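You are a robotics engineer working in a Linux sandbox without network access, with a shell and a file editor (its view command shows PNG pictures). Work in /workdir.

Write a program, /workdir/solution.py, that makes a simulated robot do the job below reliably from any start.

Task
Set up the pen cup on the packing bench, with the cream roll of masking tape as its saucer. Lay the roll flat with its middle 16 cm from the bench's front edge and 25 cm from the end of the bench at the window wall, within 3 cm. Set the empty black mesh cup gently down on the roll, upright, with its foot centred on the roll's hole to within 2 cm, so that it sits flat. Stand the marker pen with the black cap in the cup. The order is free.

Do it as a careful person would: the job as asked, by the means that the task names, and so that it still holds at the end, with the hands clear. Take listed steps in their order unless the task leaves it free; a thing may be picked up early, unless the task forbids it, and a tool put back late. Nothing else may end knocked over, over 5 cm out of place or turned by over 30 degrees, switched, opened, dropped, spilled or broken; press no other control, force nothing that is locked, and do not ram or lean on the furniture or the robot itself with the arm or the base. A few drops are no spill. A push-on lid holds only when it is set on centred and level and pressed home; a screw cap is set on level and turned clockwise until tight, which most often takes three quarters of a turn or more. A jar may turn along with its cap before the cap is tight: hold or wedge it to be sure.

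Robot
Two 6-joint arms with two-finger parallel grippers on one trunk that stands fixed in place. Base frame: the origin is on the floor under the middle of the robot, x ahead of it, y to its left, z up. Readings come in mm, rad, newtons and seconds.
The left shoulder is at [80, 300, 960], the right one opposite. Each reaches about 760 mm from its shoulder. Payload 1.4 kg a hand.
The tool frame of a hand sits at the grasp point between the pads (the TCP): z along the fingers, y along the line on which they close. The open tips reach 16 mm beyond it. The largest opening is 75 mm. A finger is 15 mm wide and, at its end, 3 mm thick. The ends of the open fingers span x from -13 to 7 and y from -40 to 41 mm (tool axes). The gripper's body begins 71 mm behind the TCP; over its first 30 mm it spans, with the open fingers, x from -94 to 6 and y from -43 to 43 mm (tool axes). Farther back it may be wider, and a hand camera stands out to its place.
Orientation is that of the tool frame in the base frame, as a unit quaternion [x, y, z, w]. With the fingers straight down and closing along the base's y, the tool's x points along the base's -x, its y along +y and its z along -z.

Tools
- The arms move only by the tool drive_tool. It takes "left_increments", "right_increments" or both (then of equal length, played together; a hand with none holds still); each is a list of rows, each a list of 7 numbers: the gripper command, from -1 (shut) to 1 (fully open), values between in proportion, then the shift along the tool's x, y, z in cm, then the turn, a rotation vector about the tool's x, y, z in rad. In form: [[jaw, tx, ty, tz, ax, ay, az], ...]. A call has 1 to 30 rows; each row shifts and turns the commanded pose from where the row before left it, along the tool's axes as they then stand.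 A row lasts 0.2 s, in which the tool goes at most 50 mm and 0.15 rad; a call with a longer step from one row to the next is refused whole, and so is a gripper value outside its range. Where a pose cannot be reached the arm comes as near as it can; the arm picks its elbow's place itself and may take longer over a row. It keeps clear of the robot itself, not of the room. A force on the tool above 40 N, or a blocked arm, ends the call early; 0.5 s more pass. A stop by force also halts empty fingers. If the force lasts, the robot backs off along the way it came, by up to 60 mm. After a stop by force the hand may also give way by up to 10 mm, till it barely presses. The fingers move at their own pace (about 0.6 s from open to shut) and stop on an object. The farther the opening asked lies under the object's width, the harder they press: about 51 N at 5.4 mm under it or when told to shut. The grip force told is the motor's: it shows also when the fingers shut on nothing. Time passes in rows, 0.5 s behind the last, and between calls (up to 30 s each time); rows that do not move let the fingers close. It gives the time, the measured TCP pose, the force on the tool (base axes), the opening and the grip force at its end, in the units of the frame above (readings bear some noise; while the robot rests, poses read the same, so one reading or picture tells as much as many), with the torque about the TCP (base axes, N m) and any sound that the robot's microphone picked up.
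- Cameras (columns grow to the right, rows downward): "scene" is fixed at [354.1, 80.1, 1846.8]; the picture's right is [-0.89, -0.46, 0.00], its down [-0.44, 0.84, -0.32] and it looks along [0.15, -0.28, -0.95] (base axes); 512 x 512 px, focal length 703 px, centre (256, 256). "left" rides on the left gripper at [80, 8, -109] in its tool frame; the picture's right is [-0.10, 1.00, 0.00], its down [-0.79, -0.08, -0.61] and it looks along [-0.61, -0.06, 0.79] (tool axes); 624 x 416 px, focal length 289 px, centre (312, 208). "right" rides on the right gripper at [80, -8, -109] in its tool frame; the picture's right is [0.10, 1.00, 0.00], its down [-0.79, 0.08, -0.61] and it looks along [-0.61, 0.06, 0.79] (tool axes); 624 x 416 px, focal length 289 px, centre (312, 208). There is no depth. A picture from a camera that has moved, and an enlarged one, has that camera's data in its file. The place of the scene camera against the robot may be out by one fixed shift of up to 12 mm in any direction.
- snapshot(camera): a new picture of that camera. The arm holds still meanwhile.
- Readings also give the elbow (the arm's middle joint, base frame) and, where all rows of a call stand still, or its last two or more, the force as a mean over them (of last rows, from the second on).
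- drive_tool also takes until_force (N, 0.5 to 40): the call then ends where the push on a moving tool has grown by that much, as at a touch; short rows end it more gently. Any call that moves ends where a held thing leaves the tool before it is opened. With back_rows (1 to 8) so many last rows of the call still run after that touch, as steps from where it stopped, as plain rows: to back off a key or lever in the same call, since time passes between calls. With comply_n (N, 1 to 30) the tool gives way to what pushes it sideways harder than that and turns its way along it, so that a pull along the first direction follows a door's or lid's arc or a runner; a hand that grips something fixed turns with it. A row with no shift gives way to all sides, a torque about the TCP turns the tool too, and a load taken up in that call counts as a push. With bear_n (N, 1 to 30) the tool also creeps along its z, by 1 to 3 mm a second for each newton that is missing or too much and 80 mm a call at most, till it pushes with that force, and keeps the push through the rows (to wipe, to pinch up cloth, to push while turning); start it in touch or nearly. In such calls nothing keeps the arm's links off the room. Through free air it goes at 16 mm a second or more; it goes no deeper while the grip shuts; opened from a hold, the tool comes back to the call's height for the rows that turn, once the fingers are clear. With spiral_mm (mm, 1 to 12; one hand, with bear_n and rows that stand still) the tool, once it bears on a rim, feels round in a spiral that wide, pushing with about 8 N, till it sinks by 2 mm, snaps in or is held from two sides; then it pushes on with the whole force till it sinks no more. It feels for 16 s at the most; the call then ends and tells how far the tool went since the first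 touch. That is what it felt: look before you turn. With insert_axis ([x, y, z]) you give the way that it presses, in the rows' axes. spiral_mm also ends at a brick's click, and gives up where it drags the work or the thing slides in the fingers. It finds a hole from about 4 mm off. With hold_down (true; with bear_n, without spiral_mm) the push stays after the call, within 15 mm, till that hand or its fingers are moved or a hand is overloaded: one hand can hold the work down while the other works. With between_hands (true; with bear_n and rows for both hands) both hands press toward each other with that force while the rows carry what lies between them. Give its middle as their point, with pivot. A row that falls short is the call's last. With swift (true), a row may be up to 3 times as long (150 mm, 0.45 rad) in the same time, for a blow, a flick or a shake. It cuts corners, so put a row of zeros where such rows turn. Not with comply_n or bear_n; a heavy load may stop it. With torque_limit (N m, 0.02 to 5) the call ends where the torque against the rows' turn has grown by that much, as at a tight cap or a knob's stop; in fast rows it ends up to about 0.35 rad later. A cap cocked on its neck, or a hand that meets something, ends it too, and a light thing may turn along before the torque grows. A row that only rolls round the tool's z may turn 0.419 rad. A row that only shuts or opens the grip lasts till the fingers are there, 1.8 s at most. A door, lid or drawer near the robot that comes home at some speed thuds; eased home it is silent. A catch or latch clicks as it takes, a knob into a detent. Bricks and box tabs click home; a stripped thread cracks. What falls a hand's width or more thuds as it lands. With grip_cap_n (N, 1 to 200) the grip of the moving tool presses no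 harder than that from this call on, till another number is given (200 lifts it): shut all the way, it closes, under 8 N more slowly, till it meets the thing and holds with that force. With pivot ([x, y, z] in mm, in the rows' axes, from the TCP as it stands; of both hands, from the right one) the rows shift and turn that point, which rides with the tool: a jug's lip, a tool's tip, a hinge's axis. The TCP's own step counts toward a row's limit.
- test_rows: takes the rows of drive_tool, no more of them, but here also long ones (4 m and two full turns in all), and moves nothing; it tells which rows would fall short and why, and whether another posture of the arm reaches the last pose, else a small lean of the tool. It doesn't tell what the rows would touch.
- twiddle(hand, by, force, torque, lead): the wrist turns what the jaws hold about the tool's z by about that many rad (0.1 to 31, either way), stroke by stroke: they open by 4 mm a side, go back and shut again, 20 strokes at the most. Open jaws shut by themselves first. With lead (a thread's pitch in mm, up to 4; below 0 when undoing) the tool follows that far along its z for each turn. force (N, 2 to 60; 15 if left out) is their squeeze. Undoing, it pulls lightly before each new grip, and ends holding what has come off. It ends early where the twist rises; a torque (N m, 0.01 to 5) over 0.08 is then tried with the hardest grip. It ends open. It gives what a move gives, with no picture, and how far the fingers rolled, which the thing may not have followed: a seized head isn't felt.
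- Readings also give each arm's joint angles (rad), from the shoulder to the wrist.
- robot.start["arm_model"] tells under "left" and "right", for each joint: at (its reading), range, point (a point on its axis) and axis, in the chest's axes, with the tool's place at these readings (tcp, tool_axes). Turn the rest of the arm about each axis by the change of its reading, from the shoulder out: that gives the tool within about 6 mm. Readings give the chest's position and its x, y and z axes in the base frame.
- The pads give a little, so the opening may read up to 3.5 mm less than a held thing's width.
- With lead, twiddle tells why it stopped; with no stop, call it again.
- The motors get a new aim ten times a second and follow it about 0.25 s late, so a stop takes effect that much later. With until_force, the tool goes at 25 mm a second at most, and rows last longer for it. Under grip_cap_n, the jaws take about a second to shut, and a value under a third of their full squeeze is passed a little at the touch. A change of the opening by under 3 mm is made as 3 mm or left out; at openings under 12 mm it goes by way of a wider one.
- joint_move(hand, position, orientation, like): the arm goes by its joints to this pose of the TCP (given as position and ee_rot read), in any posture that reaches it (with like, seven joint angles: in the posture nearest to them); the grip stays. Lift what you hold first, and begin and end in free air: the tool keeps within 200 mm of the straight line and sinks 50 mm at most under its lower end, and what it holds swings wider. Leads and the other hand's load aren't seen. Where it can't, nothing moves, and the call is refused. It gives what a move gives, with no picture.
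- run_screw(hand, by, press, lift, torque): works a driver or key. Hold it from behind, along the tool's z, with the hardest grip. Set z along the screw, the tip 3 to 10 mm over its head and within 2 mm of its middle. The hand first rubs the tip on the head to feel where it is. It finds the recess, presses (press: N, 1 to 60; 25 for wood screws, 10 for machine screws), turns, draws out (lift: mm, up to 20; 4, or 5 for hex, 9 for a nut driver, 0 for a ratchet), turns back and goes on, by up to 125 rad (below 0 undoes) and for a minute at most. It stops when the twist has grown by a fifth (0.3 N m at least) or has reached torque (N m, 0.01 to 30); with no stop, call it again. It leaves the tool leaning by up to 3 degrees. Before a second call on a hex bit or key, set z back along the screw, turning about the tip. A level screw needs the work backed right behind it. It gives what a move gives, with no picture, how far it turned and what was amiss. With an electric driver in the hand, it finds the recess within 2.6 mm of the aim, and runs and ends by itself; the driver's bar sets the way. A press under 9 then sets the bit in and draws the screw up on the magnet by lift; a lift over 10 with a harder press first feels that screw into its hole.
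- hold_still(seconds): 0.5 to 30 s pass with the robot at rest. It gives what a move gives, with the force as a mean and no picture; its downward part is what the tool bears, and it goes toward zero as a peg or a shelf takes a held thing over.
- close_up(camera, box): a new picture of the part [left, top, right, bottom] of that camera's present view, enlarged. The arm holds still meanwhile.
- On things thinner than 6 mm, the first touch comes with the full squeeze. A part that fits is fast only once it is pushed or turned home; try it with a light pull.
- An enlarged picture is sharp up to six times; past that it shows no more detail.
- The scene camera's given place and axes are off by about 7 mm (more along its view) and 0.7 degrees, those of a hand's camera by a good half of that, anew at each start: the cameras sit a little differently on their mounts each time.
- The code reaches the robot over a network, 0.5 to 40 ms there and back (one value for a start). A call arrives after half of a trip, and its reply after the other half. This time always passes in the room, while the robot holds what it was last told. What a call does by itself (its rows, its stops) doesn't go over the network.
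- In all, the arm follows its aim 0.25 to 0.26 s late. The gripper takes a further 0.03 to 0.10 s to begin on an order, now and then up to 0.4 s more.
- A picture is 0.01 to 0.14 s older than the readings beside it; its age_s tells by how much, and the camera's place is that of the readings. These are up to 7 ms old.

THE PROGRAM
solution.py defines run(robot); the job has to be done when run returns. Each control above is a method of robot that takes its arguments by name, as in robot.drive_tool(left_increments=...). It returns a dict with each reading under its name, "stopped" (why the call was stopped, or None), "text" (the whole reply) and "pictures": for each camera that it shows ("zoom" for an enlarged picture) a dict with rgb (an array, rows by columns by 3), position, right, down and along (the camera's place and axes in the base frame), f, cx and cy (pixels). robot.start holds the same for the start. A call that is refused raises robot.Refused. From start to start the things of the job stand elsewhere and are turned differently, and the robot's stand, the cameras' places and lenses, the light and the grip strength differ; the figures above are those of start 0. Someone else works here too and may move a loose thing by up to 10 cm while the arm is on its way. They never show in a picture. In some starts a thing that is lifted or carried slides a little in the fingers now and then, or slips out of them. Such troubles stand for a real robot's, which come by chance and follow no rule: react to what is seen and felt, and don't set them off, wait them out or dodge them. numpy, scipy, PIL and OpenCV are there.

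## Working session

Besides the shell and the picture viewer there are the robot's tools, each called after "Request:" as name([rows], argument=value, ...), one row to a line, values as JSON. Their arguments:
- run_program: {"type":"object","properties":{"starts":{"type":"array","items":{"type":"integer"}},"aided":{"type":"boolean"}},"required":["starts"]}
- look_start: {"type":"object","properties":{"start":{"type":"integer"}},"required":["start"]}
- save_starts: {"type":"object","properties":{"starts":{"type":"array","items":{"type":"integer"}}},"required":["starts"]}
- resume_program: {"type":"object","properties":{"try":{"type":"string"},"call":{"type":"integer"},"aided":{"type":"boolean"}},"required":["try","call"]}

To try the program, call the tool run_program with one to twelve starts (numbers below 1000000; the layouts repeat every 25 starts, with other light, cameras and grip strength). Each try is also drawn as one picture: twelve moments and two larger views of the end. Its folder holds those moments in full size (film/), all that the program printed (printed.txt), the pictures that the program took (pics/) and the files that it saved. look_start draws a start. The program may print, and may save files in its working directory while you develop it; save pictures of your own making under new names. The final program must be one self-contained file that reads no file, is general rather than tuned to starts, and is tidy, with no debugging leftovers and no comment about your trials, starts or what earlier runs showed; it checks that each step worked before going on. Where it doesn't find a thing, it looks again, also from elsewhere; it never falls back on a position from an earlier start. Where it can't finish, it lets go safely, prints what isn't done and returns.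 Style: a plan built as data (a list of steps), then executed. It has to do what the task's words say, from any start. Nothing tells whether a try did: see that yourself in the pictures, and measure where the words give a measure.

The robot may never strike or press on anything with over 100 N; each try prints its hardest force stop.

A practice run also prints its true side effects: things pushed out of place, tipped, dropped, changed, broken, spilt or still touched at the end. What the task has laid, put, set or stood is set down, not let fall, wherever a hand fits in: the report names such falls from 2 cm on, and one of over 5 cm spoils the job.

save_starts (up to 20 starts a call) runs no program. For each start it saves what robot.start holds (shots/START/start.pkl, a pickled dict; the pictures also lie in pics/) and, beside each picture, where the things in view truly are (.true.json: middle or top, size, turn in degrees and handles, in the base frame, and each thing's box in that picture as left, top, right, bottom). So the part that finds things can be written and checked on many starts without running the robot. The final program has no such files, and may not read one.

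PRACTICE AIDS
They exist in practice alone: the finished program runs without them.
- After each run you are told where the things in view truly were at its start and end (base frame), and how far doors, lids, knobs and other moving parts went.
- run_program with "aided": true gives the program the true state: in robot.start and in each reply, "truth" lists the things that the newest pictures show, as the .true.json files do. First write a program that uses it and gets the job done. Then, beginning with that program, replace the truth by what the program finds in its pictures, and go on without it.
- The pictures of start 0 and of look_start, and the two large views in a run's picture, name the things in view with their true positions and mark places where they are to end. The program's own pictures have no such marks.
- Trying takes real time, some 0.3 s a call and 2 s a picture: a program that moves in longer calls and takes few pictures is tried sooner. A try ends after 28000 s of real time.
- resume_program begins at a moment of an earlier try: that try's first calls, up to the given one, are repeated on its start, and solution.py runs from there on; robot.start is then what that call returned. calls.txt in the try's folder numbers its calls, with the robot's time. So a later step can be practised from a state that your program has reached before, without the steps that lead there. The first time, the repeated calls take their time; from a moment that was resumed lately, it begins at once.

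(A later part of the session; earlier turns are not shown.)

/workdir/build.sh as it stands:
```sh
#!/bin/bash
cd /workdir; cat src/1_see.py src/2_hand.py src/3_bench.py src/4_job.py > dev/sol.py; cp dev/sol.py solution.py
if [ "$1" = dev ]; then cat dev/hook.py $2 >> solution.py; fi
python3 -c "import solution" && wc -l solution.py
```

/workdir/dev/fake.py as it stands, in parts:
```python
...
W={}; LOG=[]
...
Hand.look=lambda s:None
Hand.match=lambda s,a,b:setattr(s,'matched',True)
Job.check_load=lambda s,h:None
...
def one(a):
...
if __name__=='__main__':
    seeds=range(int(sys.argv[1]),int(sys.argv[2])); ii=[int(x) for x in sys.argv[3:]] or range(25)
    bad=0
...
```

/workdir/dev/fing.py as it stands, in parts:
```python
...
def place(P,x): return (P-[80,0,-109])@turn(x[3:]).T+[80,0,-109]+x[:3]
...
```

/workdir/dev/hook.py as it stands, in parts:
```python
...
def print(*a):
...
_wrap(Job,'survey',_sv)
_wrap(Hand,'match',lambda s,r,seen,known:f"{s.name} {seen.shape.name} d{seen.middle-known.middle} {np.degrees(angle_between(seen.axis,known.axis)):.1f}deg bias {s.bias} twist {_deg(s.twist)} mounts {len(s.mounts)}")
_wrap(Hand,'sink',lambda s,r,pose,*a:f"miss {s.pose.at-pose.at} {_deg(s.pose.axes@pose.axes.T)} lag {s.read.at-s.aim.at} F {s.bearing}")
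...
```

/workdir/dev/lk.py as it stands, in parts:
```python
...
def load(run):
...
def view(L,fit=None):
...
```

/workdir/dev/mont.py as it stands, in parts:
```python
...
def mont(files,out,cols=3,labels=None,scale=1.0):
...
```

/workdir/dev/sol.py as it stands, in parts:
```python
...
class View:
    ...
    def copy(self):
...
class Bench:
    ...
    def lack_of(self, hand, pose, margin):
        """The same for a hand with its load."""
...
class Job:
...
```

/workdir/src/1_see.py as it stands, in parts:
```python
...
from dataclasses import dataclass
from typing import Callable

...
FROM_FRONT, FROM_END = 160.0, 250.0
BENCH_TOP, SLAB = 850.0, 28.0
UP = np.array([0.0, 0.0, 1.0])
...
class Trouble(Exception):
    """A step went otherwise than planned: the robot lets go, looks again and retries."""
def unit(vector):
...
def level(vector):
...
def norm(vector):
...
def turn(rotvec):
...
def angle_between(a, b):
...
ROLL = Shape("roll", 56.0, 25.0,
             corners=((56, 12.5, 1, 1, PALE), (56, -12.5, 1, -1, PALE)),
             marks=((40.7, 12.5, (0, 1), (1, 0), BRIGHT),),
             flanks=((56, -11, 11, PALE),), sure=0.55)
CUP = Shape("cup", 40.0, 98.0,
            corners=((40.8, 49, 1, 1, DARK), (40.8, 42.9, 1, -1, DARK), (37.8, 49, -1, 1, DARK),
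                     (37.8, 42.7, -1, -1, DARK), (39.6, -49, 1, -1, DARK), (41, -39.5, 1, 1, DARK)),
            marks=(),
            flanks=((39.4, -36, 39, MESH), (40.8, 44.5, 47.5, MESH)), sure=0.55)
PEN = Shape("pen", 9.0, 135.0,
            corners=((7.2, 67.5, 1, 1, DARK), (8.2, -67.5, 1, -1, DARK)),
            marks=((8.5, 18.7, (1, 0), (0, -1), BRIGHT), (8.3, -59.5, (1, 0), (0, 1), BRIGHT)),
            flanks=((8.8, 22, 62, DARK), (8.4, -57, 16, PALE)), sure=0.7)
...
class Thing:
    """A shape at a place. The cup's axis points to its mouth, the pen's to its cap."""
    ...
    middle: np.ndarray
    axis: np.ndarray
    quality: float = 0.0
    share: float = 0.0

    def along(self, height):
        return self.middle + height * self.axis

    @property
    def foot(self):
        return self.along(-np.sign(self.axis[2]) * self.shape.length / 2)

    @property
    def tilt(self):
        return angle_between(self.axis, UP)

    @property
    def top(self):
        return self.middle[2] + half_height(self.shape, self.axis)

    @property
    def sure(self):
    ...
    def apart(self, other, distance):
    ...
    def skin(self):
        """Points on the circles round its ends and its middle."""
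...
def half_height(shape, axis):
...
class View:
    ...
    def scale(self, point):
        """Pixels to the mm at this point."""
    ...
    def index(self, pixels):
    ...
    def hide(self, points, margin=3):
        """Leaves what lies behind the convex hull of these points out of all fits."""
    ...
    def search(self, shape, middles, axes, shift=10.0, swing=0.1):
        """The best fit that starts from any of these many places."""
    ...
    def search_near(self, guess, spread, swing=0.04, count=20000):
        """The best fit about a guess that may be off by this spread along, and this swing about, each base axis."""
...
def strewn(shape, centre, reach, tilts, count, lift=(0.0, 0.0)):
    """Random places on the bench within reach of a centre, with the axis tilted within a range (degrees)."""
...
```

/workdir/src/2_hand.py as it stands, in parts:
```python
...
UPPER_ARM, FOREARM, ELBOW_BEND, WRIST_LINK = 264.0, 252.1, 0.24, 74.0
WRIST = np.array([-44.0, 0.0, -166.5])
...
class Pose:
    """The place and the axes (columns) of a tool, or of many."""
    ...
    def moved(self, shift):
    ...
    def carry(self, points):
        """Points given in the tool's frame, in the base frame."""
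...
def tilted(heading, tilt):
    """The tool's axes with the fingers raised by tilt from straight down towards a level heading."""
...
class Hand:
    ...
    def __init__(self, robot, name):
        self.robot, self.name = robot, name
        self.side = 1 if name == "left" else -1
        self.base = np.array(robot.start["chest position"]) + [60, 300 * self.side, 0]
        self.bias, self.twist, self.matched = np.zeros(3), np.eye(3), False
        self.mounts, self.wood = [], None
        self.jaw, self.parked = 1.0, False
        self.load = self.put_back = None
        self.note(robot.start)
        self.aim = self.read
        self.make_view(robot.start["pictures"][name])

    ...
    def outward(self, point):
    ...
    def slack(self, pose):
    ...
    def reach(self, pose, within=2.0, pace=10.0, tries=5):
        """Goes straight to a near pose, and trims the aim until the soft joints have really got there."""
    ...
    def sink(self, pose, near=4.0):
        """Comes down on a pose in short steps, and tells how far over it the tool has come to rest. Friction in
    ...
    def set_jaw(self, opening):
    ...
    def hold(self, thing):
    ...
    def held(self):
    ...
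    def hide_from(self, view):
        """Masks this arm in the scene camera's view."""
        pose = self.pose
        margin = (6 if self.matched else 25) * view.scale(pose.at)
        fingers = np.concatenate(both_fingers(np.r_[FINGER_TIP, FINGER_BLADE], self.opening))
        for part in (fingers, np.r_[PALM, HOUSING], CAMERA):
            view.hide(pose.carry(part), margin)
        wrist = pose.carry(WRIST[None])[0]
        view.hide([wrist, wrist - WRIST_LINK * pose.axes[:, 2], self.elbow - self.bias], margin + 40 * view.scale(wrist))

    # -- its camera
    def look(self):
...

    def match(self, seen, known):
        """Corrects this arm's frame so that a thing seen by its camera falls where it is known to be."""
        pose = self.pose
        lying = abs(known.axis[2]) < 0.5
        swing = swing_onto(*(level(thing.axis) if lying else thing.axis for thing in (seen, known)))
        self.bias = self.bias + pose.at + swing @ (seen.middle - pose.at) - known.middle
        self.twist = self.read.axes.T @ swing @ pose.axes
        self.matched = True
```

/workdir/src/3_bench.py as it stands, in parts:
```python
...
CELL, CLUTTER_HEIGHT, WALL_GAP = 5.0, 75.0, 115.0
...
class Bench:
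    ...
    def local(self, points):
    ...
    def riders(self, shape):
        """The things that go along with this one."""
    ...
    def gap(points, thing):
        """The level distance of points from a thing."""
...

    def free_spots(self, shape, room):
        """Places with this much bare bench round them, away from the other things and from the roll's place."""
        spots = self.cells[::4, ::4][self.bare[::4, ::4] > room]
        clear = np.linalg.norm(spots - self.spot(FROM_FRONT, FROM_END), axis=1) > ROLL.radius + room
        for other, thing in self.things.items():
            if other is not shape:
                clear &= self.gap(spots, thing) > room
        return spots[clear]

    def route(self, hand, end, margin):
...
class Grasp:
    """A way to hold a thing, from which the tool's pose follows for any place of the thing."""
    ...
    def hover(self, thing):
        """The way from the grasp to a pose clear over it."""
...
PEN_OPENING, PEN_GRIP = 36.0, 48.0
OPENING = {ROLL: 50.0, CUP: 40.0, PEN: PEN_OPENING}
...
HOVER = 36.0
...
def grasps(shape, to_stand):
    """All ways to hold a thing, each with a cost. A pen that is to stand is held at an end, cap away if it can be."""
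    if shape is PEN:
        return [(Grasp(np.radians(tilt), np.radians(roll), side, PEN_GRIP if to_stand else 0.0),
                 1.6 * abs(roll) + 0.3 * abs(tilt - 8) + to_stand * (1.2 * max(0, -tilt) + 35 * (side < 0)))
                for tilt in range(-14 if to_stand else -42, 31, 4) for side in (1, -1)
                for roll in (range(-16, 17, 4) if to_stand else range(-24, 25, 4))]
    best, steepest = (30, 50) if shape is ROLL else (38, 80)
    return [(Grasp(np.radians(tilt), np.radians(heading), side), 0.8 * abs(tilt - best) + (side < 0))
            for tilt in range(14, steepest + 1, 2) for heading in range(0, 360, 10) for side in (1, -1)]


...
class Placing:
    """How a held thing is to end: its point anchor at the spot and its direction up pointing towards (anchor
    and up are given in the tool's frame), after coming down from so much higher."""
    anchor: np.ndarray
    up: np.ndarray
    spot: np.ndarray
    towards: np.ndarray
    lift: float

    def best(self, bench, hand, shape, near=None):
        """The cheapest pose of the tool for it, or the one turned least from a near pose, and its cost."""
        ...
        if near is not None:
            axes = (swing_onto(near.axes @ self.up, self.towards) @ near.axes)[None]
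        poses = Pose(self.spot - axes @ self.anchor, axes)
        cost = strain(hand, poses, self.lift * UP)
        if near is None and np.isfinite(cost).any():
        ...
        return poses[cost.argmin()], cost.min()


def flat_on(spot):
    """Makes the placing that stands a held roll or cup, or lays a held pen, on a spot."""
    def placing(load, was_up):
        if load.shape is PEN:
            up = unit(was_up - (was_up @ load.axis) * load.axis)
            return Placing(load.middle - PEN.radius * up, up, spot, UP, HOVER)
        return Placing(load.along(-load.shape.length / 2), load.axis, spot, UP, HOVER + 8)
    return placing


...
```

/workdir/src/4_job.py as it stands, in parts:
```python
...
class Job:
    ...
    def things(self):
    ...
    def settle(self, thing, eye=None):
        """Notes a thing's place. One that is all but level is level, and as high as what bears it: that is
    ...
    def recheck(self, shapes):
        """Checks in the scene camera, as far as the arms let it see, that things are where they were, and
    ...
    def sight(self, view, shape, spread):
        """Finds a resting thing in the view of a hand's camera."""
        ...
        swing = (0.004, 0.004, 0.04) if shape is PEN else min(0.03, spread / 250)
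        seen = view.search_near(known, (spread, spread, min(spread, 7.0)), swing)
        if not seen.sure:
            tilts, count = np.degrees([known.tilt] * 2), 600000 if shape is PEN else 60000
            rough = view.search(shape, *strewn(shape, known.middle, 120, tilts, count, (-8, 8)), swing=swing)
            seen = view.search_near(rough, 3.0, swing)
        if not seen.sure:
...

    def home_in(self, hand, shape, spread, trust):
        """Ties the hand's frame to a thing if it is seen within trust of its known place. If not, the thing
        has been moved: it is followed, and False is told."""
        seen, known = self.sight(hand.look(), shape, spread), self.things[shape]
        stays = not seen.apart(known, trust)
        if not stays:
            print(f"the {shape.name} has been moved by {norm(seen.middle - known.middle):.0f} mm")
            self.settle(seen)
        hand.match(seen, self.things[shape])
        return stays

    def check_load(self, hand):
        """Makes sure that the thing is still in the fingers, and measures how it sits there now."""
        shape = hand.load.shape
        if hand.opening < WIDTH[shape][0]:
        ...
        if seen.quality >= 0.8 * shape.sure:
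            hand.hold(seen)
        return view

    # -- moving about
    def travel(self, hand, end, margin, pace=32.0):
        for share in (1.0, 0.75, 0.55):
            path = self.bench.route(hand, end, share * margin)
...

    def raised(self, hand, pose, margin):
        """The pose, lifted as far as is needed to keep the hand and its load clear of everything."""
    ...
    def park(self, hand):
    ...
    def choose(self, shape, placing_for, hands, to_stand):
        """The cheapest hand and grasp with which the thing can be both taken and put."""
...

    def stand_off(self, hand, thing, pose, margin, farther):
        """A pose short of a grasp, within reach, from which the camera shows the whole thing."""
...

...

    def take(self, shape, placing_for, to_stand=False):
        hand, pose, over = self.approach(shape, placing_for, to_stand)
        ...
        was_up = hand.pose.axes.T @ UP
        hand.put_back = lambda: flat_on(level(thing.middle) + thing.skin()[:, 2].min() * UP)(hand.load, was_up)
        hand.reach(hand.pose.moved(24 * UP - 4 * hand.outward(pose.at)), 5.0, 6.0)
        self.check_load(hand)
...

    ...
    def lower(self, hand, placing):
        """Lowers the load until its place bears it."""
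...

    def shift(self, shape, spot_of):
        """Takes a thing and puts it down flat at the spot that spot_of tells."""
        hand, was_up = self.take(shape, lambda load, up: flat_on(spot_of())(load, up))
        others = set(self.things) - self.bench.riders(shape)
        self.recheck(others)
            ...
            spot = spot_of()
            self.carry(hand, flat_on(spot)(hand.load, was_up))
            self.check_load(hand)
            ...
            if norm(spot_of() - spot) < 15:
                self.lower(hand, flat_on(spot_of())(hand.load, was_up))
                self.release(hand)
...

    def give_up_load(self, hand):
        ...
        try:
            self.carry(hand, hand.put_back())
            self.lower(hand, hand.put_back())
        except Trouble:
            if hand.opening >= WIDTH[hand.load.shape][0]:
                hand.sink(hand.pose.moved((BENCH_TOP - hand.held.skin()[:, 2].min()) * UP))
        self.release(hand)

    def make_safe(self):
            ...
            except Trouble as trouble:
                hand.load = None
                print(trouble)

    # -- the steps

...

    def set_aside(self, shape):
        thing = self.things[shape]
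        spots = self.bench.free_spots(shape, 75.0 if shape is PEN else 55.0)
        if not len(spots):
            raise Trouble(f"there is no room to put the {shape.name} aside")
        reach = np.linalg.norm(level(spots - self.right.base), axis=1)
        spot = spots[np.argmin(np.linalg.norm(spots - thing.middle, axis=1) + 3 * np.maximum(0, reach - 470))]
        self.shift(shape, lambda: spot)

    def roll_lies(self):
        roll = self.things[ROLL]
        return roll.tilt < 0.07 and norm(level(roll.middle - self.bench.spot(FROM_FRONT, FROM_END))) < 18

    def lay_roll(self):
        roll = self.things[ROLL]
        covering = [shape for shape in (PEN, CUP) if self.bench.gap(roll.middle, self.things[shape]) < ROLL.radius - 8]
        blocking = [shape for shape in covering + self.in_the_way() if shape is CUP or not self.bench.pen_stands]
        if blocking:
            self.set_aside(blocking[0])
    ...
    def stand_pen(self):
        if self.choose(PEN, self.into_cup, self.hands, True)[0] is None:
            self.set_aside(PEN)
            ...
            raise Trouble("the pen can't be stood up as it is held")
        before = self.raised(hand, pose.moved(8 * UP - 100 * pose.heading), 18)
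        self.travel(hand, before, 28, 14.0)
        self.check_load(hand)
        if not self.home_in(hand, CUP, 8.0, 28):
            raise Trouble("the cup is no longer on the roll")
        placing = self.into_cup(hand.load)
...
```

View /workdir/view/a.png

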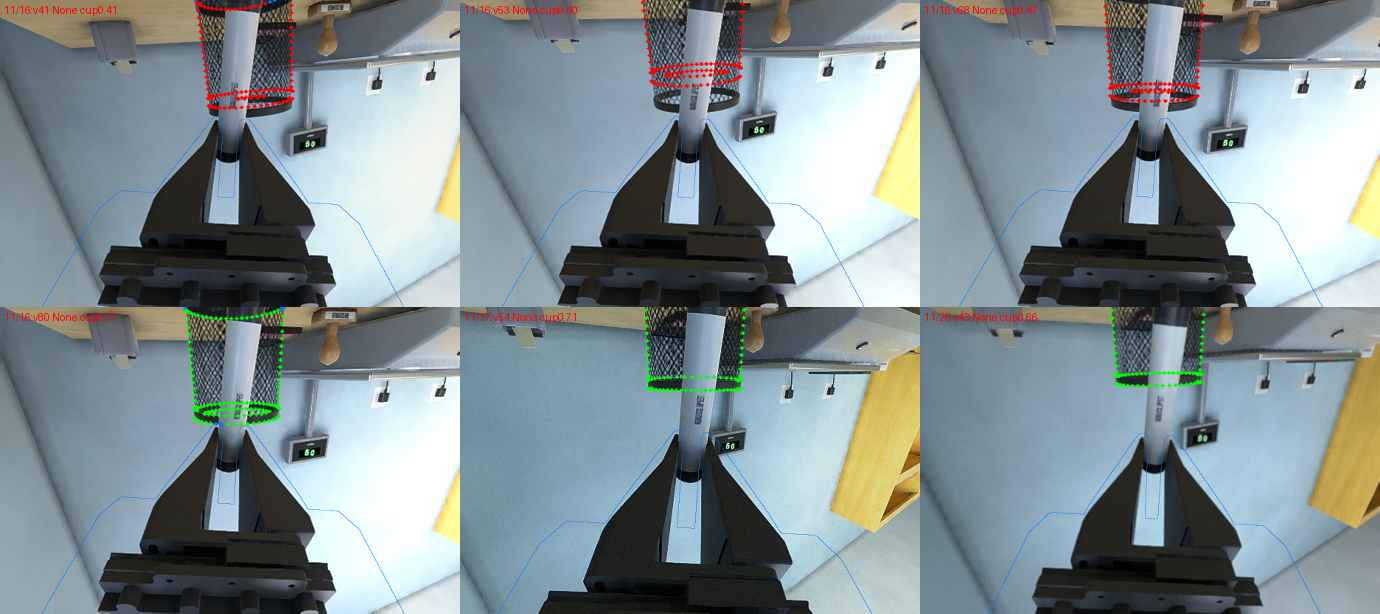

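```bash
cd /workdir
grep -H "TRUE MOVE" runs/0{08,09,10,11}*/log.txt | sed 's/runs.//; s/log.txt.*TRUE MOVE//' | cut -c1-150; grep -h "slip\|left the tool" runs/0{08,09,10,11}*/log.txt | cut -c1-120 | sort | uniq -c
```

```text
008_start0/ marker pen [406.0, -24.0, 859.0] yaw -87.0 -> [398.0, -23.0, 860.0] yaw -87.0 call 103 tag None
008_start2/ pen pot [558.0, -52.0, 924.0] yaw -107.0 -> [547.0, -24.0, 912.0] yaw -135.0 call 153 tag release
008_start2/ marker pen [565.0, -59.0, 947.0] yaw 114.0 -> [538.0, 9.0, 900.0] yaw -72.0 call 153 tag release
008_start3/ masking tape [517.0, -199.0, 862.0] yaw -42.0 -> [566.0, -204.0, 862.0] yaw -41.0 call 11 tag None
008_start3/ masking tape [566.0, -204.0, 862.0] yaw -41.0 -> [575.0, -205.0, 862.0] yaw -41.0 call 13 tag None
008_start5/ masking tape [529.0, -244.0, 862.0] yaw -68.0 -> [536.0, -219.0, 863.0] yaw -68.0 call 12 tag None
008_start5/ masking tape [537.0, -215.0, 863.0] yaw -68.0 -> [549.0, -173.0, 862.0] yaw -68.0 call 14 tag None
008_start5/ pen pot [558.0, -46.0, 924.0] yaw -171.0 -> [538.0, -32.0, 911.0] yaw -154.0 call 249 tag release
008_start5/ marker pen [563.0, -43.0, 947.0] yaw -47.0 -> [514.0, -9.0, 899.0] yaw -36.0 call 249 tag release
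008_start6/ pen pot [556.0, -47.0, 924.0] yaw 126.0 -> [532.0, -37.0, 911.0] yaw 95.0 call 157 tag release
008_start6/ marker pen [556.0, -48.0, 946.0] yaw 21.0 -> [503.0, -19.0, 900.0] yaw -22.0 call 157 tag release
009_start11/ masking tape [499.0, -211.0, 862.0] yaw 12.0 -> [586.0, -232.0, 862.0] yaw 15.0 call 14 tag None
009_start11/ marker pen [546.0, -42.0, 947.0] yaw -173.0 -> [524.0, -35.0, 948.0] yaw -27.0 call 179 tag None
009_start11/ marker pen [524.0, -35.0, 948.0] yaw -27.0 -> [520.0, -37.0, 969.0] yaw -30.0 call 180 tag None
009_start11/ marker pen [520.0, -37.0, 969.0] yaw -30.0 -> [520.0, -37.0, 959.0] yaw -31.0 call 183 tag make_safe
009_start11/ marker pen [520.0, -37.0, 959.0] yaw -31.0 -> [522.0, -36.0, 947.0] yaw -29.0 call 184 tag make_safe
009_start11/ marker pen [523.0, -34.0, 948.0] yaw -21.0 -> [542.0, -55.0, 946.0] yaw 112.0 call 187 tag release
009_start11/ marker pen [542.0, -55.0, 946.0] yaw 112.0 -> [524.0, -59.0, 945.0] yaw 62.0 call 188 tag release
009_start11/ marker pen [524.0, -59.0, 945.0] yaw 62.0 -> [515.0, -53.0, 946.0] yaw 34.0 call 213 tag None
009_start11/ marker pen [515.0, -53.0, 946.0] yaw 34.0 -> [511.0, -55.0, 965.0] yaw 34.0 call 214 tag None
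009_start11/ marker pen [511.0, -55.0, 965.0] yaw 34.0 -> [501.0, -60.0, 960.0] yaw 34.0 call 217 tag None
009_start11/ marker pen [501.0, -60.0, 960.0] yaw 34.0 -> [499.0, -62.0, 975.0] yaw 34.0 call 218 tag None
009_start11/ marker pen [503.0, -60.0, 976.0] yaw 33.0 -> [503.0, -60.0, 965.0] yaw 33.0 call 225 tag None
009_start11/ marker pen [503.0, -60.0, 965.0] yaw 33.0 -> [502.0, -61.0, 950.0] yaw 33.0 call 226 tag None
009_start2/ masking tape [448.0, -105.0, 862.0] yaw 60.0 -> [530.0, -124.0, 863.0] yaw 62.0 call 11 tag None
009_start2/ pen pot [569.0, -54.0, 924.0] yaw -105.0 -> [537.0, -38.0, 917.0] yaw -102.0 call 150 tag release
009_start2/ marker pen [588.0, -64.0, 946.0] yaw 165.0 -> [506.0, -21.0, 919.0] yaw -23.0 call 150 tag release
009_start5/ pen pot [710.0, -66.0, 899.0] yaw -152.0 -> [714.0, -58.0, 901.0] yaw -146.0 call 208 tag None
009_start7/ pen pot [710.0, -45.0, 899.0] yaw -83.0 -> [713.0, -33.0, 902.0] yaw -73.0 call 61 tag None
009_start8/ masking tape [498.0, -190.0, 863.0] yaw 68.0 -> [540.0, -214.0, 862.0] yaw 66.0 call 13 tag sight
009_start8/ masking tape [540.0, -214.0, 862.0] yaw 66.0 -> [564.0, -229.0, 862.0] yaw 65.0 call 14 tag None
009_start9/ pen pot [713.0, -47.0, 899.0] yaw -137.0 -> [714.0, -37.0, 901.0] yaw -129.0 call 69 tag None
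010_start11/ pen pot [684.0, -85.0, 899.0] yaw 152.0 -> [763.0, -50.0, 899.0] yaw 154.0 call 55 tag None
010_start14/ masking tape [536.0, -198.0, 862.0] yaw 75.0 -> [515.0, -135.0, 862.0] yaw 75.0 call 17 tag None
010_start15/ masking tape [542.0, -155.0, 862.0] yaw 116.0 -> [601.0, -89.0, 862.0] yaw 114.0 call 17 tag None
010_start15/ marker pen [586.0, -49.0, 947.0] yaw 175.0 -> [561.0, -46.0, 947.0] yaw -11.0 call 196 tag None
010_start15/ marker pen [561.0, -46.0, 947.0] yaw -11.0 -> [556.0, -49.0, 964.0] yaw -16.0 call 197 tag None
010_start15/ marker pen [556.0, -49.0, 964.0] yaw -16.0 -> [560.0, -46.0, 975.0] yaw -12.0 call 198 tag None
010_start15/ marker pen [560.0, -46.0, 975.0] yaw -12.0 -> [553.0, -57.0, 977.0] yaw 52.0 call 201 tag None
010_start15/ marker pen [556.0, -64.0, 977.0] yaw 59.0 -> [556.0, -64.0, 960.0] yaw 60.0 call 205 tag None
010_start15/ marker pen [556.0, -64.0, 960.0] yaw 60.0 -> [556.0, -64.0, 948.0] yaw 60.0 call 206 tag None
010_start15/ marker pen [556.0, -64.0, 948.0] yaw 60.0 -> [532.0, -45.0, 942.0] yaw -3.0 call 207 tag release
010_start15/ pen pot [549.0, -44.0, 924.0] yaw -145.0 -> [528.0, -42.0, 911.0] yaw -123.0 call 208 tag release
010_start15/ marker pen [532.0, -45.0, 942.0] yaw -3.0 -> [494.0, -40.0, 900.0] yaw -2.0 call 208 tag release
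010_start5/ pen pot [710.0, -66.0, 899.0] yaw -152.0 -> [721.0, -62.0, 901.0] yaw -162.0 call 61 tag None
011_start17/ marker pen [361.0, 21.0, 859.0] yaw -80.0 -> [369.0, -72.0, 859.0] yaw -80.0 call 90 tag None
011_start18/ masking tape [496.0, -233.0, 862.0] yaw 65.0 -> [505.0, -193.0, 863.0] yaw 66.0 call 11 tag None
011_start18/ masking tape [508.0, -183.0, 863.0] yaw 68.0 -> [514.0, -157.0, 862.0] yaw 67.0 call 14 tag None
011_start21/ masking tape [459.0, -133.0, 862.0] yaw 1.0 -> [423.0, -148.0, 863.0] yaw 1.0 call 11 tag None
011_start21/ masking tape [421.0, -149.0, 862.0] yaw 0.0 -> [413.0, -152.0, 862.0] yaw 0.0 call 13 tag recheck
011_start22/ marker pen [437.0, 7.0, 859.0] yaw 102.0 -> [445.0, 9.0, 859.0] yaw 101.0 call 141 tag None
011_start24/ masking tape [433.0, -184.0, 862.0] yaw -94.0 -> [479.0, -211.0, 863.0] yaw -98.0 call 11 tag None
011_start24/ masking tape [480.0, -212.0, 863.0] yaw -98.0 -> [503.0, -225.0, 862.0] yaw -98.0 call 13 tag recheck
      1    !! call 172 stopped in row 4 (right hand): the held thing left the tool; the commanded pose is now the measured one [
      1    !! call 179 stopped in row 1 (right hand): the held thing left the tool; the commanded pose is now the measured one [
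      1    !! call 30 stopped in row 4 (right hand): the held thing left the tool; the commanded pose is now the measured one ['
      1 the right hand was stopped: stopped in row 1 (right hand): the held thing left the tool; the commanded pose is now the m
      2 the right hand was stopped: stopped in row 4 (right hand): the held thing left the tool; the commanded pose is now the m
```

```bash
cd /workdir && cat > dev/mk.py <<'EOF'
"""arm masks over recheck pictures: mk.py RUN/START:idx ..."""
import sys,numpy as np,cv2
sys.path.insert(0,'/workdir/dev')
import lk
from mont import mont
ims=[];labs=[]
for a in sys.argv[1:]:
    run,_,k=a.partition(':'); Ls=lk.load(run)
    idx=[i for i,L in enumerate(Ls) if L['tag']=='recheck' and L['fits']]
    for j in k.split(','):
        L=Ls[idx[int(j)]]; v=lk.view(L,L['fits'][0]); im=v.rgb.copy(); e=v.hidden>0
        im[e]=(im[e]*0.6+np.array([0,100,0])).astype(np.uint8); ims.append(cv2.resize(im,(340,340))); labs.append(f"{run}:v{idx[int(j)]}")
mont(ims,'/workdir/view/a.png',4,labs)
EOF
python3 dev/mk.py 11/19:0,2,3,5,-2,-1 11/23:0,2,3,5,-2,-1
```

```text
(no output)
```

View /workdir/view/a.png

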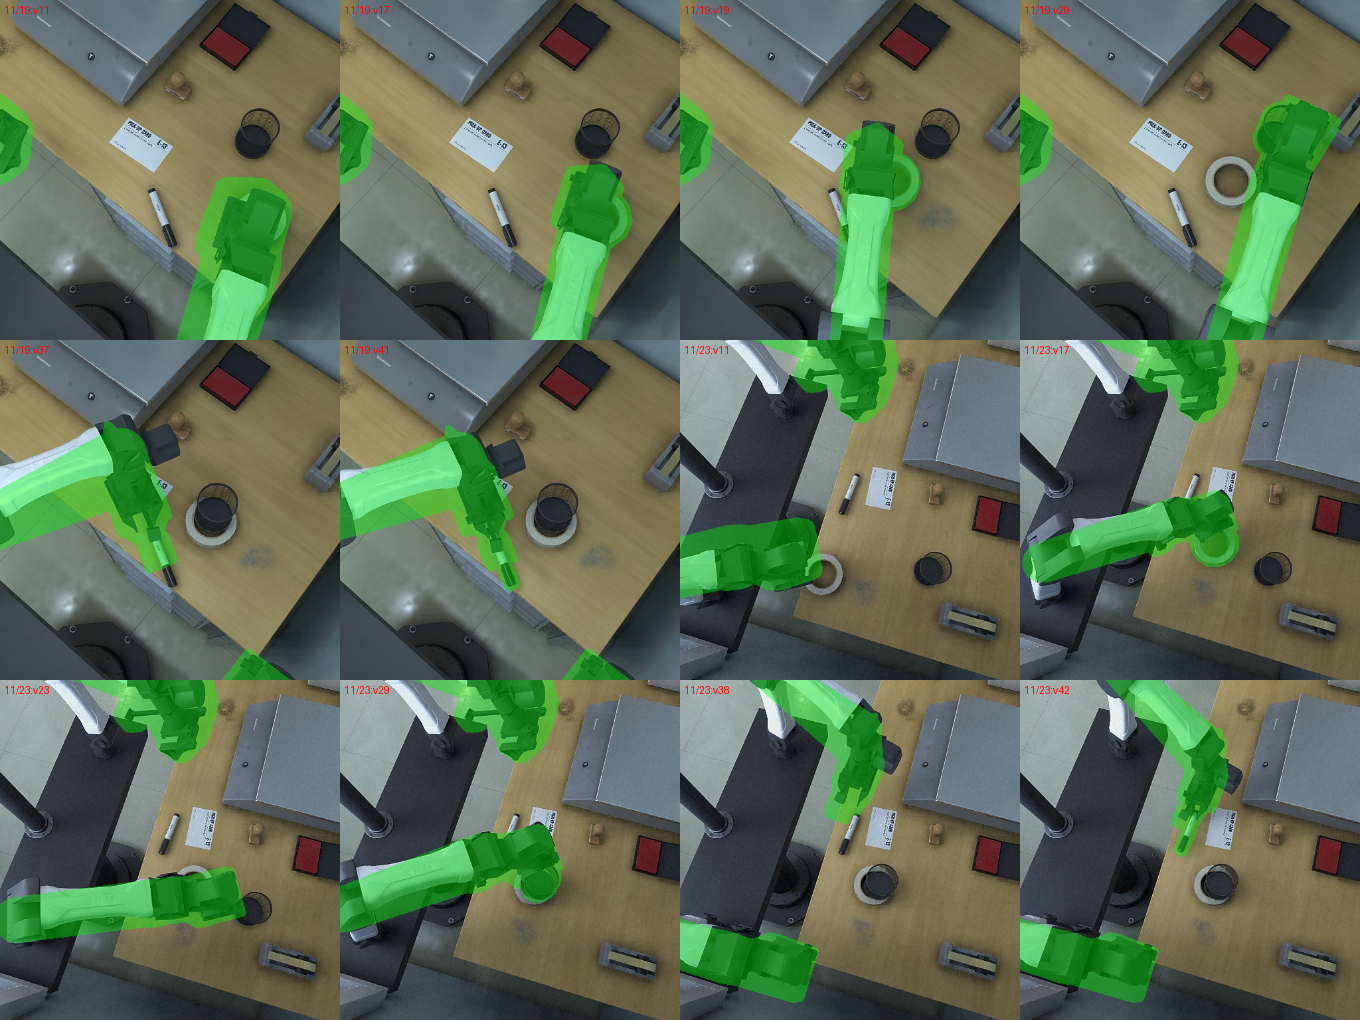

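```bash
cd /workdir && cp -r src src_011 && python3 - <<'EOF'
import re
def sub(f,a,b,n=1):
    s=open(f).read(); assert s.count(a)==n,(f,a,s.count(a)); open(f,'w').write(s.replace(a,b))
H,B,J='src/2_hand.py','src/3_bench.py','src/4_job.py'
sub(H,'''        wrist = pose.carry(WRIST[None])[0]
        view.hide([wrist, wrist - WRIST_LINK * pose.axes[:, 2], self.elbow - self.bias], margin + 40 * view.scale(wrist))
''','''        wrist, ahead = pose.carry(WRIST[None])[0], pose.axes[:, 2]
        motor = wrist + 65 * unit(np.cross(ahead, np.cross(UP, self.outward(wrist))))
        for part in ([wrist, motor], [wrist, wrist - WRIST_LINK * ahead, self.elbow - self.bias]):
            view.hide(part, margin + 40 * view.scale(wrist))
''')
sub(H,'''    def match(self, seen, known):
        """Corrects this arm's frame so that a thing seen by its camera falls where it is known to be."""
        pose = self.pose
        lying''','''    def match(self, seen, known, pose):
        """Corrects this arm's frame so that a thing which its camera saw from a pose falls where it is known to be."""
        lying''')
sub(H,"self.twist = self.read.axes.T @ swing @ pose.axes","self.twist = self.twist @ pose.axes.T @ swing @ pose.axes")
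sub(H,'''        self.load = self.put_back = None
''','''        self.load = self.origin = None
''')

sub(B,'''    def free_spots(self, shape, room):
        """Places with this much bare bench round them, away from the other things and from the roll's place."""
        spots = self.cells[::4, ::4][self.bare[::4, ::4] > room]
        clear = np.linalg.norm(spots - self.spot(FROM_FRONT, FROM_END), axis=1) > ROLL.radius + room
        for other, thing in self.things.items():
            if other is not shape:
                clear &= self.gap(spots, thing) > room
        return spots[clear]
''','''    def has_room(self, thing, room):
        """Whether a thing would rest on bare bench, this far from the others and from the roll's place."""
        points = thing.skin()
        cell = np.clip((self.local(points) / CELL).astype(int), 0, np.array(self.bare.shape) - 1)
        others = [other for other in self.things.values() if other.shape not in self.riders(thing.shape)]
        others.append(Thing(ROLL, self.spot(FROM_FRONT, FROM_END), UP))
        return self.bare[tuple(cell.T)].min() > 18 and all(self.gap(points, other).min() > room for other in others)
''')
sub(B,'''        return [(Grasp(np.radians(tilt), np.radians(roll), side, PEN_GRIP if to_stand else 0.0),
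                 1.6 * abs(roll) + 0.3 * abs(tilt - 8) + to_stand * (1.2 * max(0, -tilt) + 35 * (side < 0)))
                for tilt in range(-14 if to_stand else -42, 31, 4) for side in (1, -1)
                for roll in (range(-16, 17, 4) if to_stand else range(-24, 25, 4))]
''','''        if to_stand:
            return [(Grasp(np.radians(tilt), np.radians(roll), side, PEN_GRIP),
                     1.6 * abs(roll) + 0.3 * abs(tilt - 8) + 1.2 * max(0, -tilt) + 35 * (side < 0))
                    for tilt in range(-14, 31, 4) for roll in range(-16, 17, 4) for side in (1, -1)]
        return [(Grasp(np.radians(tilt), np.radians(roll), side, offset),
                 1.6 * abs(roll) + 0.3 * abs(tilt) + 0.2 * abs(offset))
                for tilt in range(-48, 41, 8) for roll in range(-24, 25, 6) for side in (1, -1)
                for offset in (0, 45, -45)]
''')
sub(B,'''    """How a held thing is to end: its point anchor at the spot and its direction up pointing towards (anchor
    and up are given in the tool's frame), after coming down from so much higher."""
    anchor: np.ndarray
    up: np.ndarray
    spot: np.ndarray
    towards: np.ndarray
    lift: float
''','''    """How a held thing is to end after coming down from so much higher: its point anchor at the spot, its
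    direction up pointing towards, and, if it matters, one more of its directions roughly along another. The
    thing's own point and directions are given in the tool's frame."""
    anchor: np.ndarray
    up: np.ndarray
    spot: np.ndarray
    towards: np.ndarray
    lift: float
    along: tuple = ()
''')
sub(B,'''[None]
        poses = Pose(self.spot''','''[None]
        elif self.along:
            axes = axes[axes @ self.along[0] @ self.along[1] > 0.96]
        poses = Pose(self.spot''')
sub(B,'''def flat_on(spot):
    """Makes the placing that stands a held roll or cup, or lays a held pen, on a spot."""
    def placing(load, was_up):
        if load.shape is PEN:
            up = unit(was_up - (was_up @ load.axis) * load.axis)
            return Placing(load.middle - PEN.radius * up, up, spot, UP, HOVER)
''','''def flat_on(spot, pointing=None):
    """Makes the placing that stands a held roll or cup on a spot, or lays a held pen there, pointing so."""
    def placing(load, was_up):
        if load.shape is PEN:
            up = unit(was_up - (was_up @ load.axis) * load.axis)
            return Placing(load.middle - PEN.radius * up, up, spot, UP, HOVER, (load.axis, unit(level(pointing))))
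''')

sub(J,'''        seen = view.search_near(known, (spread, spread, min(spread, 7.0)), swing)
        if not seen.sure:
            tilts, count = np.degrees([known.tilt] * 2), 600000 if shape is PEN else 60000
            rough = view.search(shape, *strewn(shape, known.middle, 120, tilts, count, (-8, 8)), swing=swing)
''','''        seen = view.search_near(known, (spread, spread, min(spread, 12.0)), swing, 20000 if spread < 10 else 60000)
        if not seen.sure:
            tilts, count = np.degrees([known.tilt] * 2), 600000 if shape is PEN else 100000
            lift = known.bottom - BENCH_TOP + np.array([-spread, spread])
            rough = view.search(shape, *strewn(shape, known.middle, 120, tilts, count, lift), swing=swing)
''')
sub(J,'''        """Ties the hand's frame to a thing if it is seen within trust of its known place. If not, the thing
        has been moved: it is followed, and False is told."""
        seen, known = self.sight(hand.look(), shape, spread), self.things[shape]
        stays = not seen.apart(known, trust)
        if not stays:
            print(f"the {shape.name} has been moved by {norm(seen.middle - known.middle):.0f} mm")
            self.settle(seen)
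        hand.match(seen, self.things[shape])
        return stays
''','''        """Ties the hand's frame to a thing if it is seen within trust of its known place. If not, the thing
        has been moved: it is followed, and False is told."""
        view = hand.look()
        if hand.load:
            view.hide(hand.held.skin(), 4)
        seen, known = self.sight(view, shape, spread), self.things[shape]
        if seen.apart(known, trust):
            print(f"the {shape.name} has been moved by {norm(seen.middle - known.middle):.0f} mm")
            self.settle(seen)
            return False
        hand.match(seen, known, hand.pose)
        return True
''')
sub(J,'''            hand.hold(seen)
        return view
''','''            hand.hold(seen)
''')
sub(J,"for share in (1.0, 0.75, 0.55):","for share in (1.0, 0.75, 0.5, 0.3):")
a=open(J).read(); i=a.index('    def stand_off('); j=a.index('    def take(self')
a=a[:i]+'''    def stand_off(self, hand, thing, pose, margin):
        """A pose short of a grasp, within reach, from which the camera shows the whole thing."""
        out = hand.outward(pose.at)
        if thing.shape is PEN:
            shift, axes = 70 * UP - 20 * out - 10 * pose.heading, pose.axes
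        else:
            back, up = (55, 65) if thing.shape is ROLL else (95, 42)
            shift = up * UP - back * pose.heading
            axes = tilted(pose.heading, min(angle_between(pose.axes[:, 2], -UP), np.radians(48)))
        for nearer, lean, share in product((0, 30, 60, 100), (0.0, 0.15, 0.3, 0.5), (1.0, 0.75)):
            off = Pose(pose.at + share * shift - nearer * out, turn(lean * np.cross(out, UP)) @ axes)
            off = self.raised(hand, off, margin)
            if hand.slack(off) > 5:
                return off
        raise Trouble(f"the {hand.name} hand has no place to see the {thing.shape.name} from")

    def first_sight(self, hand, shape, grasp):
        """Ties the hand's frame to a thing from short of the grasp; False if the thing has been moved. Unless
        the hand sees it where it is known to be, a later picture of the scene has to show it still there."""
        thing = self.things[shape]
        margin, spread = (26, 8.0) if hand.matched else (38, 18.0)
        self.travel(hand, self.stand_off(hand, thing, grasp.pose(thing), margin), margin)
        view, pose = hand.look(), hand.pose
        saw = self.recheck(self.things)
        if self.things[shape] is not thing:
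            return False
        seen = self.sight(view, shape, spread)
        if shape not in saw and (not hand.matched or seen.apart(thing, 20)):
            self.park(hand)
            if shape not in self.recheck(self.things):
                raise Trouble(f"the {shape.name} is not to be seen")
            if self.things[shape] is not thing:
                return False
        hand.match(seen, thing, pose)
        if hand.parked:
            self.travel(hand, self.stand_off(hand, thing, grasp.pose(thing), 26), 26)
        return True

    def approach(self, shape, placing_for, to_stand):
        """Brings a hand over a thing, by sight. Tells the hand, the pose for the grasp and the one over it."""
        for _ in range(4):
            hand, grasp = self.choose(shape, placing_for, self.hands, to_stand)
            if hand is None:
                raise Trouble(f"no hand can take the {shape.name} where it is")
            self.park(self.left if hand is self.right else self.right)
            hand.set_jaw(OPENING[shape])
            if not self.first_sight(hand, shape, grasp):
                continue
            thing, grasp = self.things[shape], self.choose(shape, placing_for, (hand,), to_stand)[1]
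            if grasp is None:
                continue
            pose = grasp.pose(thing)
            over = pose.moved(grasp.hover(thing))
            self.travel(hand, over, 12, 16.0)
            hand.reach(over, 4.0)
            if self.home_in(hand, shape, 4.0, 14):
                return hand, pose, over
        raise Trouble(f"the {shape.name} doesn't stay put")

'''+a[j:]
open(J,'w').write(a)
sub(J,'''        hand.put_back = lambda: flat_on(level(thing.middle) + thing.skin()[:, 2].min() * UP)(hand.load, was_up)
''','''        hand.origin = thing, was_up, hand.bias, hand.twist
''')
sub(J,'''    def shift(self, shape, spot_of):
        """Takes a thing and puts it down flat at the spot that spot_of tells."""
        hand, was_up = self.take(shape, lambda load, up: flat_on(spot_of())(load, up))
''','''    def shift(self, shape, spot_of, pointing=None):
        """Takes a thing and puts it down flat at the spot that spot_of tells."""
        def placing_for(load, up):
            return flat_on(spot_of(), pointing)(load, up)

        hand, was_up = self.take(shape, placing_for)
''')
sub(J,"self.carry(hand, flat_on(spot)(hand.load, was_up))","self.carry(hand, placing_for(hand.load, was_up))")
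sub(J,"self.lower(hand, flat_on(spot_of())(hand.load, was_up))","self.lower(hand, placing_for(hand.load, was_up))")
sub(J,'''        try:
            self.carry(hand, hand.put_back())
            self.lower(hand, hand.put_back())
''','''        thing, was_up, hand.bias, hand.twist = hand.origin
        placing = flat_on(level(thing.middle) + thing.bottom * UP, thing.axis)(hand.load, was_up)
        try:
            self.carry(hand, placing)
            self.lower(hand, placing)
''')
sub(J,"hand.sink(hand.pose.moved((BENCH_TOP - hand.held.skin()[:, 2].min()) * UP))","hand.sink(hand.pose.moved((BENCH_TOP - hand.held.bottom) * UP))")
sub(J,'''                hand.load = None
                print(trouble)
''','''                hand.load = None
                print(trouble)
            hand.matched = False
''')
a=open(J).read(); i=a.index('    def set_aside('); j=a.index('    def roll_lies(')
a=a[:i]+'''    def set_aside(self, shape):
        """Puts the cup or the pen on a free place near an arm, where it is easy to take again."""
        def bother(rest):
            base = min((hand.base for hand in self.hands), key=lambda base: norm(base - rest.middle))
            way = level(rest.middle - base)
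            return max(norm(way), 400) + 0.2 * norm(rest.middle - self.things[shape].middle) + 60 * unit(way) @ rest.axis

        axes = (self.bench.ways[1], -self.bench.ways[1]) if shape is PEN else (UP,)
        rests = [Thing(shape, self.bench.spot(back, along) + half_height(shape, axis) * UP, axis)
                 for back in range(35, 300, 35) for along in range(65, 480, 35) for axis in axes]
        for rest in sorted((rest for rest in rests if self.bench.has_room(rest, 35)), key=bother)[:24]:
            spot = level(rest.middle) + BENCH_TOP * UP
            if norm(rest.middle - self.things[shape].middle) > 25 and self.can_take(shape, flat_on(spot, rest.axis)):
                self.shift(shape, lambda: spot, rest.axis)
                return
        raise Trouble(f"the {shape.name} can't be put aside")

'''+a[j:]
open(J,'w').write(a)
sub(J,'''    def stand_off(self''','''    def can_take(self, shape, placing_for, to_stand=False):
        return self.choose(shape, placing_for, self.hands, to_stand)[0] is not None

    def stand_off(self''')
sub(J,"if self.choose(PEN, self.into_cup, self.hands, True)[0] is None:","if not self.can_take(PEN, self.into_cup, to_stand=True):")
sub(J,'''        before = self.raised(hand, pose.moved(8 * UP - 100 * pose.heading), 18)
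        self.travel(hand, before, 28, 14.0)
        self.check_load(hand)
        if not self.home_in(hand, CUP, 8.0, 28):
''','''        # The wrist sags anew when it is raised, so the cup is measured from near that posture, with room to spare.
        dip = max(0.0, angle_between(pose.axes[:, 2], -UP) - np.radians(56)) * np.cross(UP, pose.heading)
        before = self.raised(hand, Pose(pose.at + 12 * UP - 100 * pose.heading, turn(dip) @ pose.axes), 40)
        self.travel(hand, before, 40, 14.0)
        self.check_load(hand)
        if not self.home_in(hand, CUP, 12.0, 30):
''')
S='src/1_see.py'
sub(S,"from typing import Callable","from itertools import product\nfrom typing import Callable")
sub(S,'''    @property
    def sure(self):''','''    @property
    def bottom(self):
        return self.middle[2] - half_height(self.shape, self.axis)

    @property
    def sure(self):''')
sub('dev/hook.py',"lambda s,r,seen,known:f","lambda s,r,seen,known,pose:f")
sub('dev/fake.py',"Hand.match=lambda s,a,b:","Hand.match=lambda s,a,b,p:")
EOF
./build.sh dev && (time python3 dev/fake.py 0 7 > /tmp/f.txt 2>&1); cut -c1-230 /tmp/f.txt | tail -40
```

```text
1551 solution.py
ok  0 1 cup->[346.9 142.1] ('r', -2, 8, 1) 6 [('there is no clear way for the right hand', 1)]
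ok  22 1 cup->[353.5  79.3] ('r', 10, 0, 1) 8 [('there is no clear way for the right hand', 2)]
BAD 7 4 cup->[396.3 242.8] None 17 [('no hand can take the cup where it is', 7)]
ok  21 4 cup->[354.9 152.7] ('l', 2, -4, 1) 12 [('there is no clear way for the right hand', 4)]
bad 1
real	3m28.384s
user	6m51.287s
sys	0m2.223s
```

```bash
cd /workdir && cat > dev/fk1.py <<'EOF'
import sys,traceback; sys.path.insert(0,'/workdir/dev')
import fake; from fake import *
_t=Job.travel
def travel(s,hand,end,margin,*a):
    try: _t(s,hand,end,margin,*a)
    except Trouble:
        st=hand.aimed
        sys.stderr.write(f"FAIL {[f.name for f in traceback.extract_stack()[-4:-1]]} {hand.name} m{margin} from {st.at} slack {hand.slack(st):.1f} lack {s.bench.lack_of(hand,st,margin):.0f},{s.bench.lack_of(hand,st,.3*margin):.0f} to {end.at} slack {hand.slack(end):.1f} lack {s.bench.lack_of(hand,end,margin):.0f},{s.bench.lack_of(hand,end,.3*margin):.0f} {W['ch']}\n"); raise
Job.travel=travel
for a in sys.argv[1:]:
    r=one(tuple(int(x) for x in a.split('/'))); print(r[:3],r[3],r[4])
EOF
python3 dev/fk1.py 0/1 22/1 21/4 2>&1 | cut -c1-330
```

```text
FAIL ['set_cup', 'shift', 'carry'] right m30 from [ 717.9 -134.8  973.1] slack 23.0 lack 81,60 to [ 537.2  -28.5 1004.1] slack 112.1 lack 0,-21 {'roll': ('r', 30, 20, 1), 'cup': ('r', 68, 20, 1)}
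FAIL ['make_safe', 'give_up_load', 'carry'] right m30 from [ 717.9 -134.8  973.1] slack 23.0 lack 81,60 to [ 721.8 -133.8 1044.1] slack -6.8 lack 10,-11 {'roll': ('r', 30, 20, 1), 'cup': ('r', 68, 20, 1)}
FAIL ['set_cup', 'shift', 'carry'] right m30 from [ 721.3 -264.1  971. ] slack 19.8 lack 81,60 to [ 563.5  -90.6 1002. ] slack 114.7 lack 0,-21 {'roll': ('r', 30, 20, 1), 'cup': ('r', 62, 350, -1)}
FAIL ['make_safe', 'give_up_load', 'carry'] right m30 from [ 721.3 -264.1  971. ] slack 19.8 lack 81,60 to [ 725.3 -263.9 1042. ] slack -11.0 lack 10,-11 {'roll': ('r', 30, 20, 1), 'cup': ('r', 62, 350, -1)}
FAIL ['set_cup', 'shift', 'carry'] right m30 from [ 710.9 -191.9  971. ] slack 19.4 lack 81,60 to [ 528.5  -23.3 1002. ] slack 115.7 lack 0,-21 {'roll': ('r', 30, 20, 1), 'cup': ('r', 62, 20, 1)}
FAIL ['make_safe', 'give_up_load', 'carry'] right m30 from [ 710.9 -191.9  971. ] slack 19.4 lack 81,60 to [ 714.9 -191.3 1042. ] slack -11.4 lack 10,-11 {'roll': ('r', 30, 20, 1), 'cup': ('r', 62, 20, 1)}
FAIL ['set_cup', 'shift', 'carry'] right m30 from [ 603.9 -107.6  969.7] slack 23.6 lack 81,60 to [ 412.4  -17.4 1000.7] slack 98.0 lack 0,-21 {'roll': ('r', 30, 30, 1), 'cup': ('r', 44, 20, 1)}
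FAIL ['make_safe', 'give_up_load', 'carry'] right m30 from [ 603.9 -107.6  969.7] slack 23.6 lack 81,60 to [ 604.6 -107.7 1040.7] slack -11.7 lack 10,-11 {'roll': ('r', 30, 30, 1), 'cup': ('r', 44, 20, 1)}
FAIL ['set_cup', 'shift', 'carry'] right m30 from [ 593.9 -112.2  969.9] slack 24.2 lack 81,60 to [ 412.2  -17.7 1000.9] slack 95.8 lack 0,-21 {'roll': ('r', 30, 30, 1), 'cup': ('r', 42, 30, 1)}
FAIL ['make_safe', 'give_up_load', 'carry'] right m30 from [ 593.9 -112.2  969.9] slack 24.2 lack 81,60 to [ 595.  -112.9 1040.9] slack -13.9 lack 10,-11 {'roll': ('r', 30, 30, 1), 'cup': ('r', 42, 30, 1)}
FAIL ['set_cup', 'shift', 'carry'] right m30 from [ 596.  -110.3  969.9] slack 22.5 lack 81,60 to [ 412.2  -17.7 1000.9] slack 95.8 lack 0,-21 {'roll': ('r', 30, 30, 1), 'cup': ('r', 42, 20, 1)}
FAIL ['make_safe', 'give_up_load', 'carry'] right m30 from [ 596.  -110.3  969.9] slack 22.5 lack 81,60 to [ 593.9 -112.2 1040.9] slack -11.4 lack 10,-11 {'roll': ('r', 30, 30, 1), 'cup': ('r', 42, 20, 1)}
FAIL ['set_cup', 'shift', 'carry'] right m30 from [ 586.1 -115.   970.1] slack 23.1 lack 81,60 to [ 411.9  -17.9 1001.1] slack 89.8 lack 0,-21 {'roll': ('r', 30, 30, 1), 'cup': ('r', 40, 30, 1)}
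FAIL ['make_safe', 'give_up_load', 'carry'] right m30 from [ 586.1 -115.   970.1] slack 23.1 lack 81,60 to [ 587.2 -115.7 1041.1] slack -15.4 lack 10,-86 {'roll': ('r', 30, 30, 1), 'cup': ('r', 40, 30, 1)}
(0, 1, 'cup->[346.9 142.1]') ['lay the roll at its place', 'set the cup on the roll', 'there is no clear way for the right hand', 'set the cup on the roll', 'stand the pen in the cup', 'all done'] {'roll': ('r', 30, 20, 1), 'cup': ('r', 66, 20, 1), 'pen': ('r', -2, 8, 1)}
(22, 1, 'cup->[353.5  79.3]') ['lay the roll at its place', 'set the cup on the roll', 'there is no clear way for the right hand', 'set the cup on the roll', 'there is no clear way for the right hand', 'set the cup on the roll', 'stand the pen in the cup', 'all done'] {'roll': ('r', 30, 20, 1), 'cup': ('r', 62, 10, 1), 'pen': ('
(21, 4, 'cup->[354.9 152.7]') ['lay the roll at its place', 'set the cup on the roll', 'there is no clear way for the right hand', 'set the cup on the roll', 'there is no clear way for the right hand', 'set the cup on the roll', 'there is no clear way for the right hand', 'set the cup on the roll', 'there is no clear way for the
```

```bash
cd /workdir && sed -i 's/for share in (1.0, 0.75, 0.5, 0.3):/for share in (1.0, 0.75, 0.5, 0.3, 0.1):/' src/4_job.py && ./build.sh dev && sed -i 's/seeds=range(int(sys.argv\[1\]),int(sys.argv\[2\]));/seeds=range(int(sys.argv[1]),int(sys.argv[2]),3 if "-3" in sys.argv else 1); sys.argv=[a for a in sys.argv if a!="-3"];/; s/if tr or L\[-1\]!=.all done. or len(L)>5:/if tr or L[-1]!="all done" or len(L)>5 or ch["pen"][3]<0:/' dev/fake.py && (time python3 dev/fake.py 8 24 -3 > /tmp/f.txt 2>&1); cut -c1-200 /tmp/f.txt | tail -40
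```

```text
1551 solution.py
ok  1 8 pen->[ 91.  267.7] ('r', -2, 0, -1) 4 []
ok  21 8 pen->[155.6 386.4] ('l', 30, 0, -1) 4 []
ok  9 11 pen->[ 78.8 296.2] ('r', -6, 16, -1) 4 []
ok  9 17 pen->[ 80.3 313.2] ('l', 10, 0, -1) 4 []
ok  21 17 pen->[139.7 382.5] ('l', -6, 0, -1) 4 []
ok  21 20 pen->[ 69.1 294. ] ('r', -2, 0, -1) 4 []
ok  23 20 pen->[143.6 358.3] ('r', 42, 30, 1) 5 []
ok  7 23 pen->[121.1 357.4] ('l', 6, 4, -1) 4 []
bad 0
real	2m58.585s
user	5m52.486s
sys	0m1.846s
```

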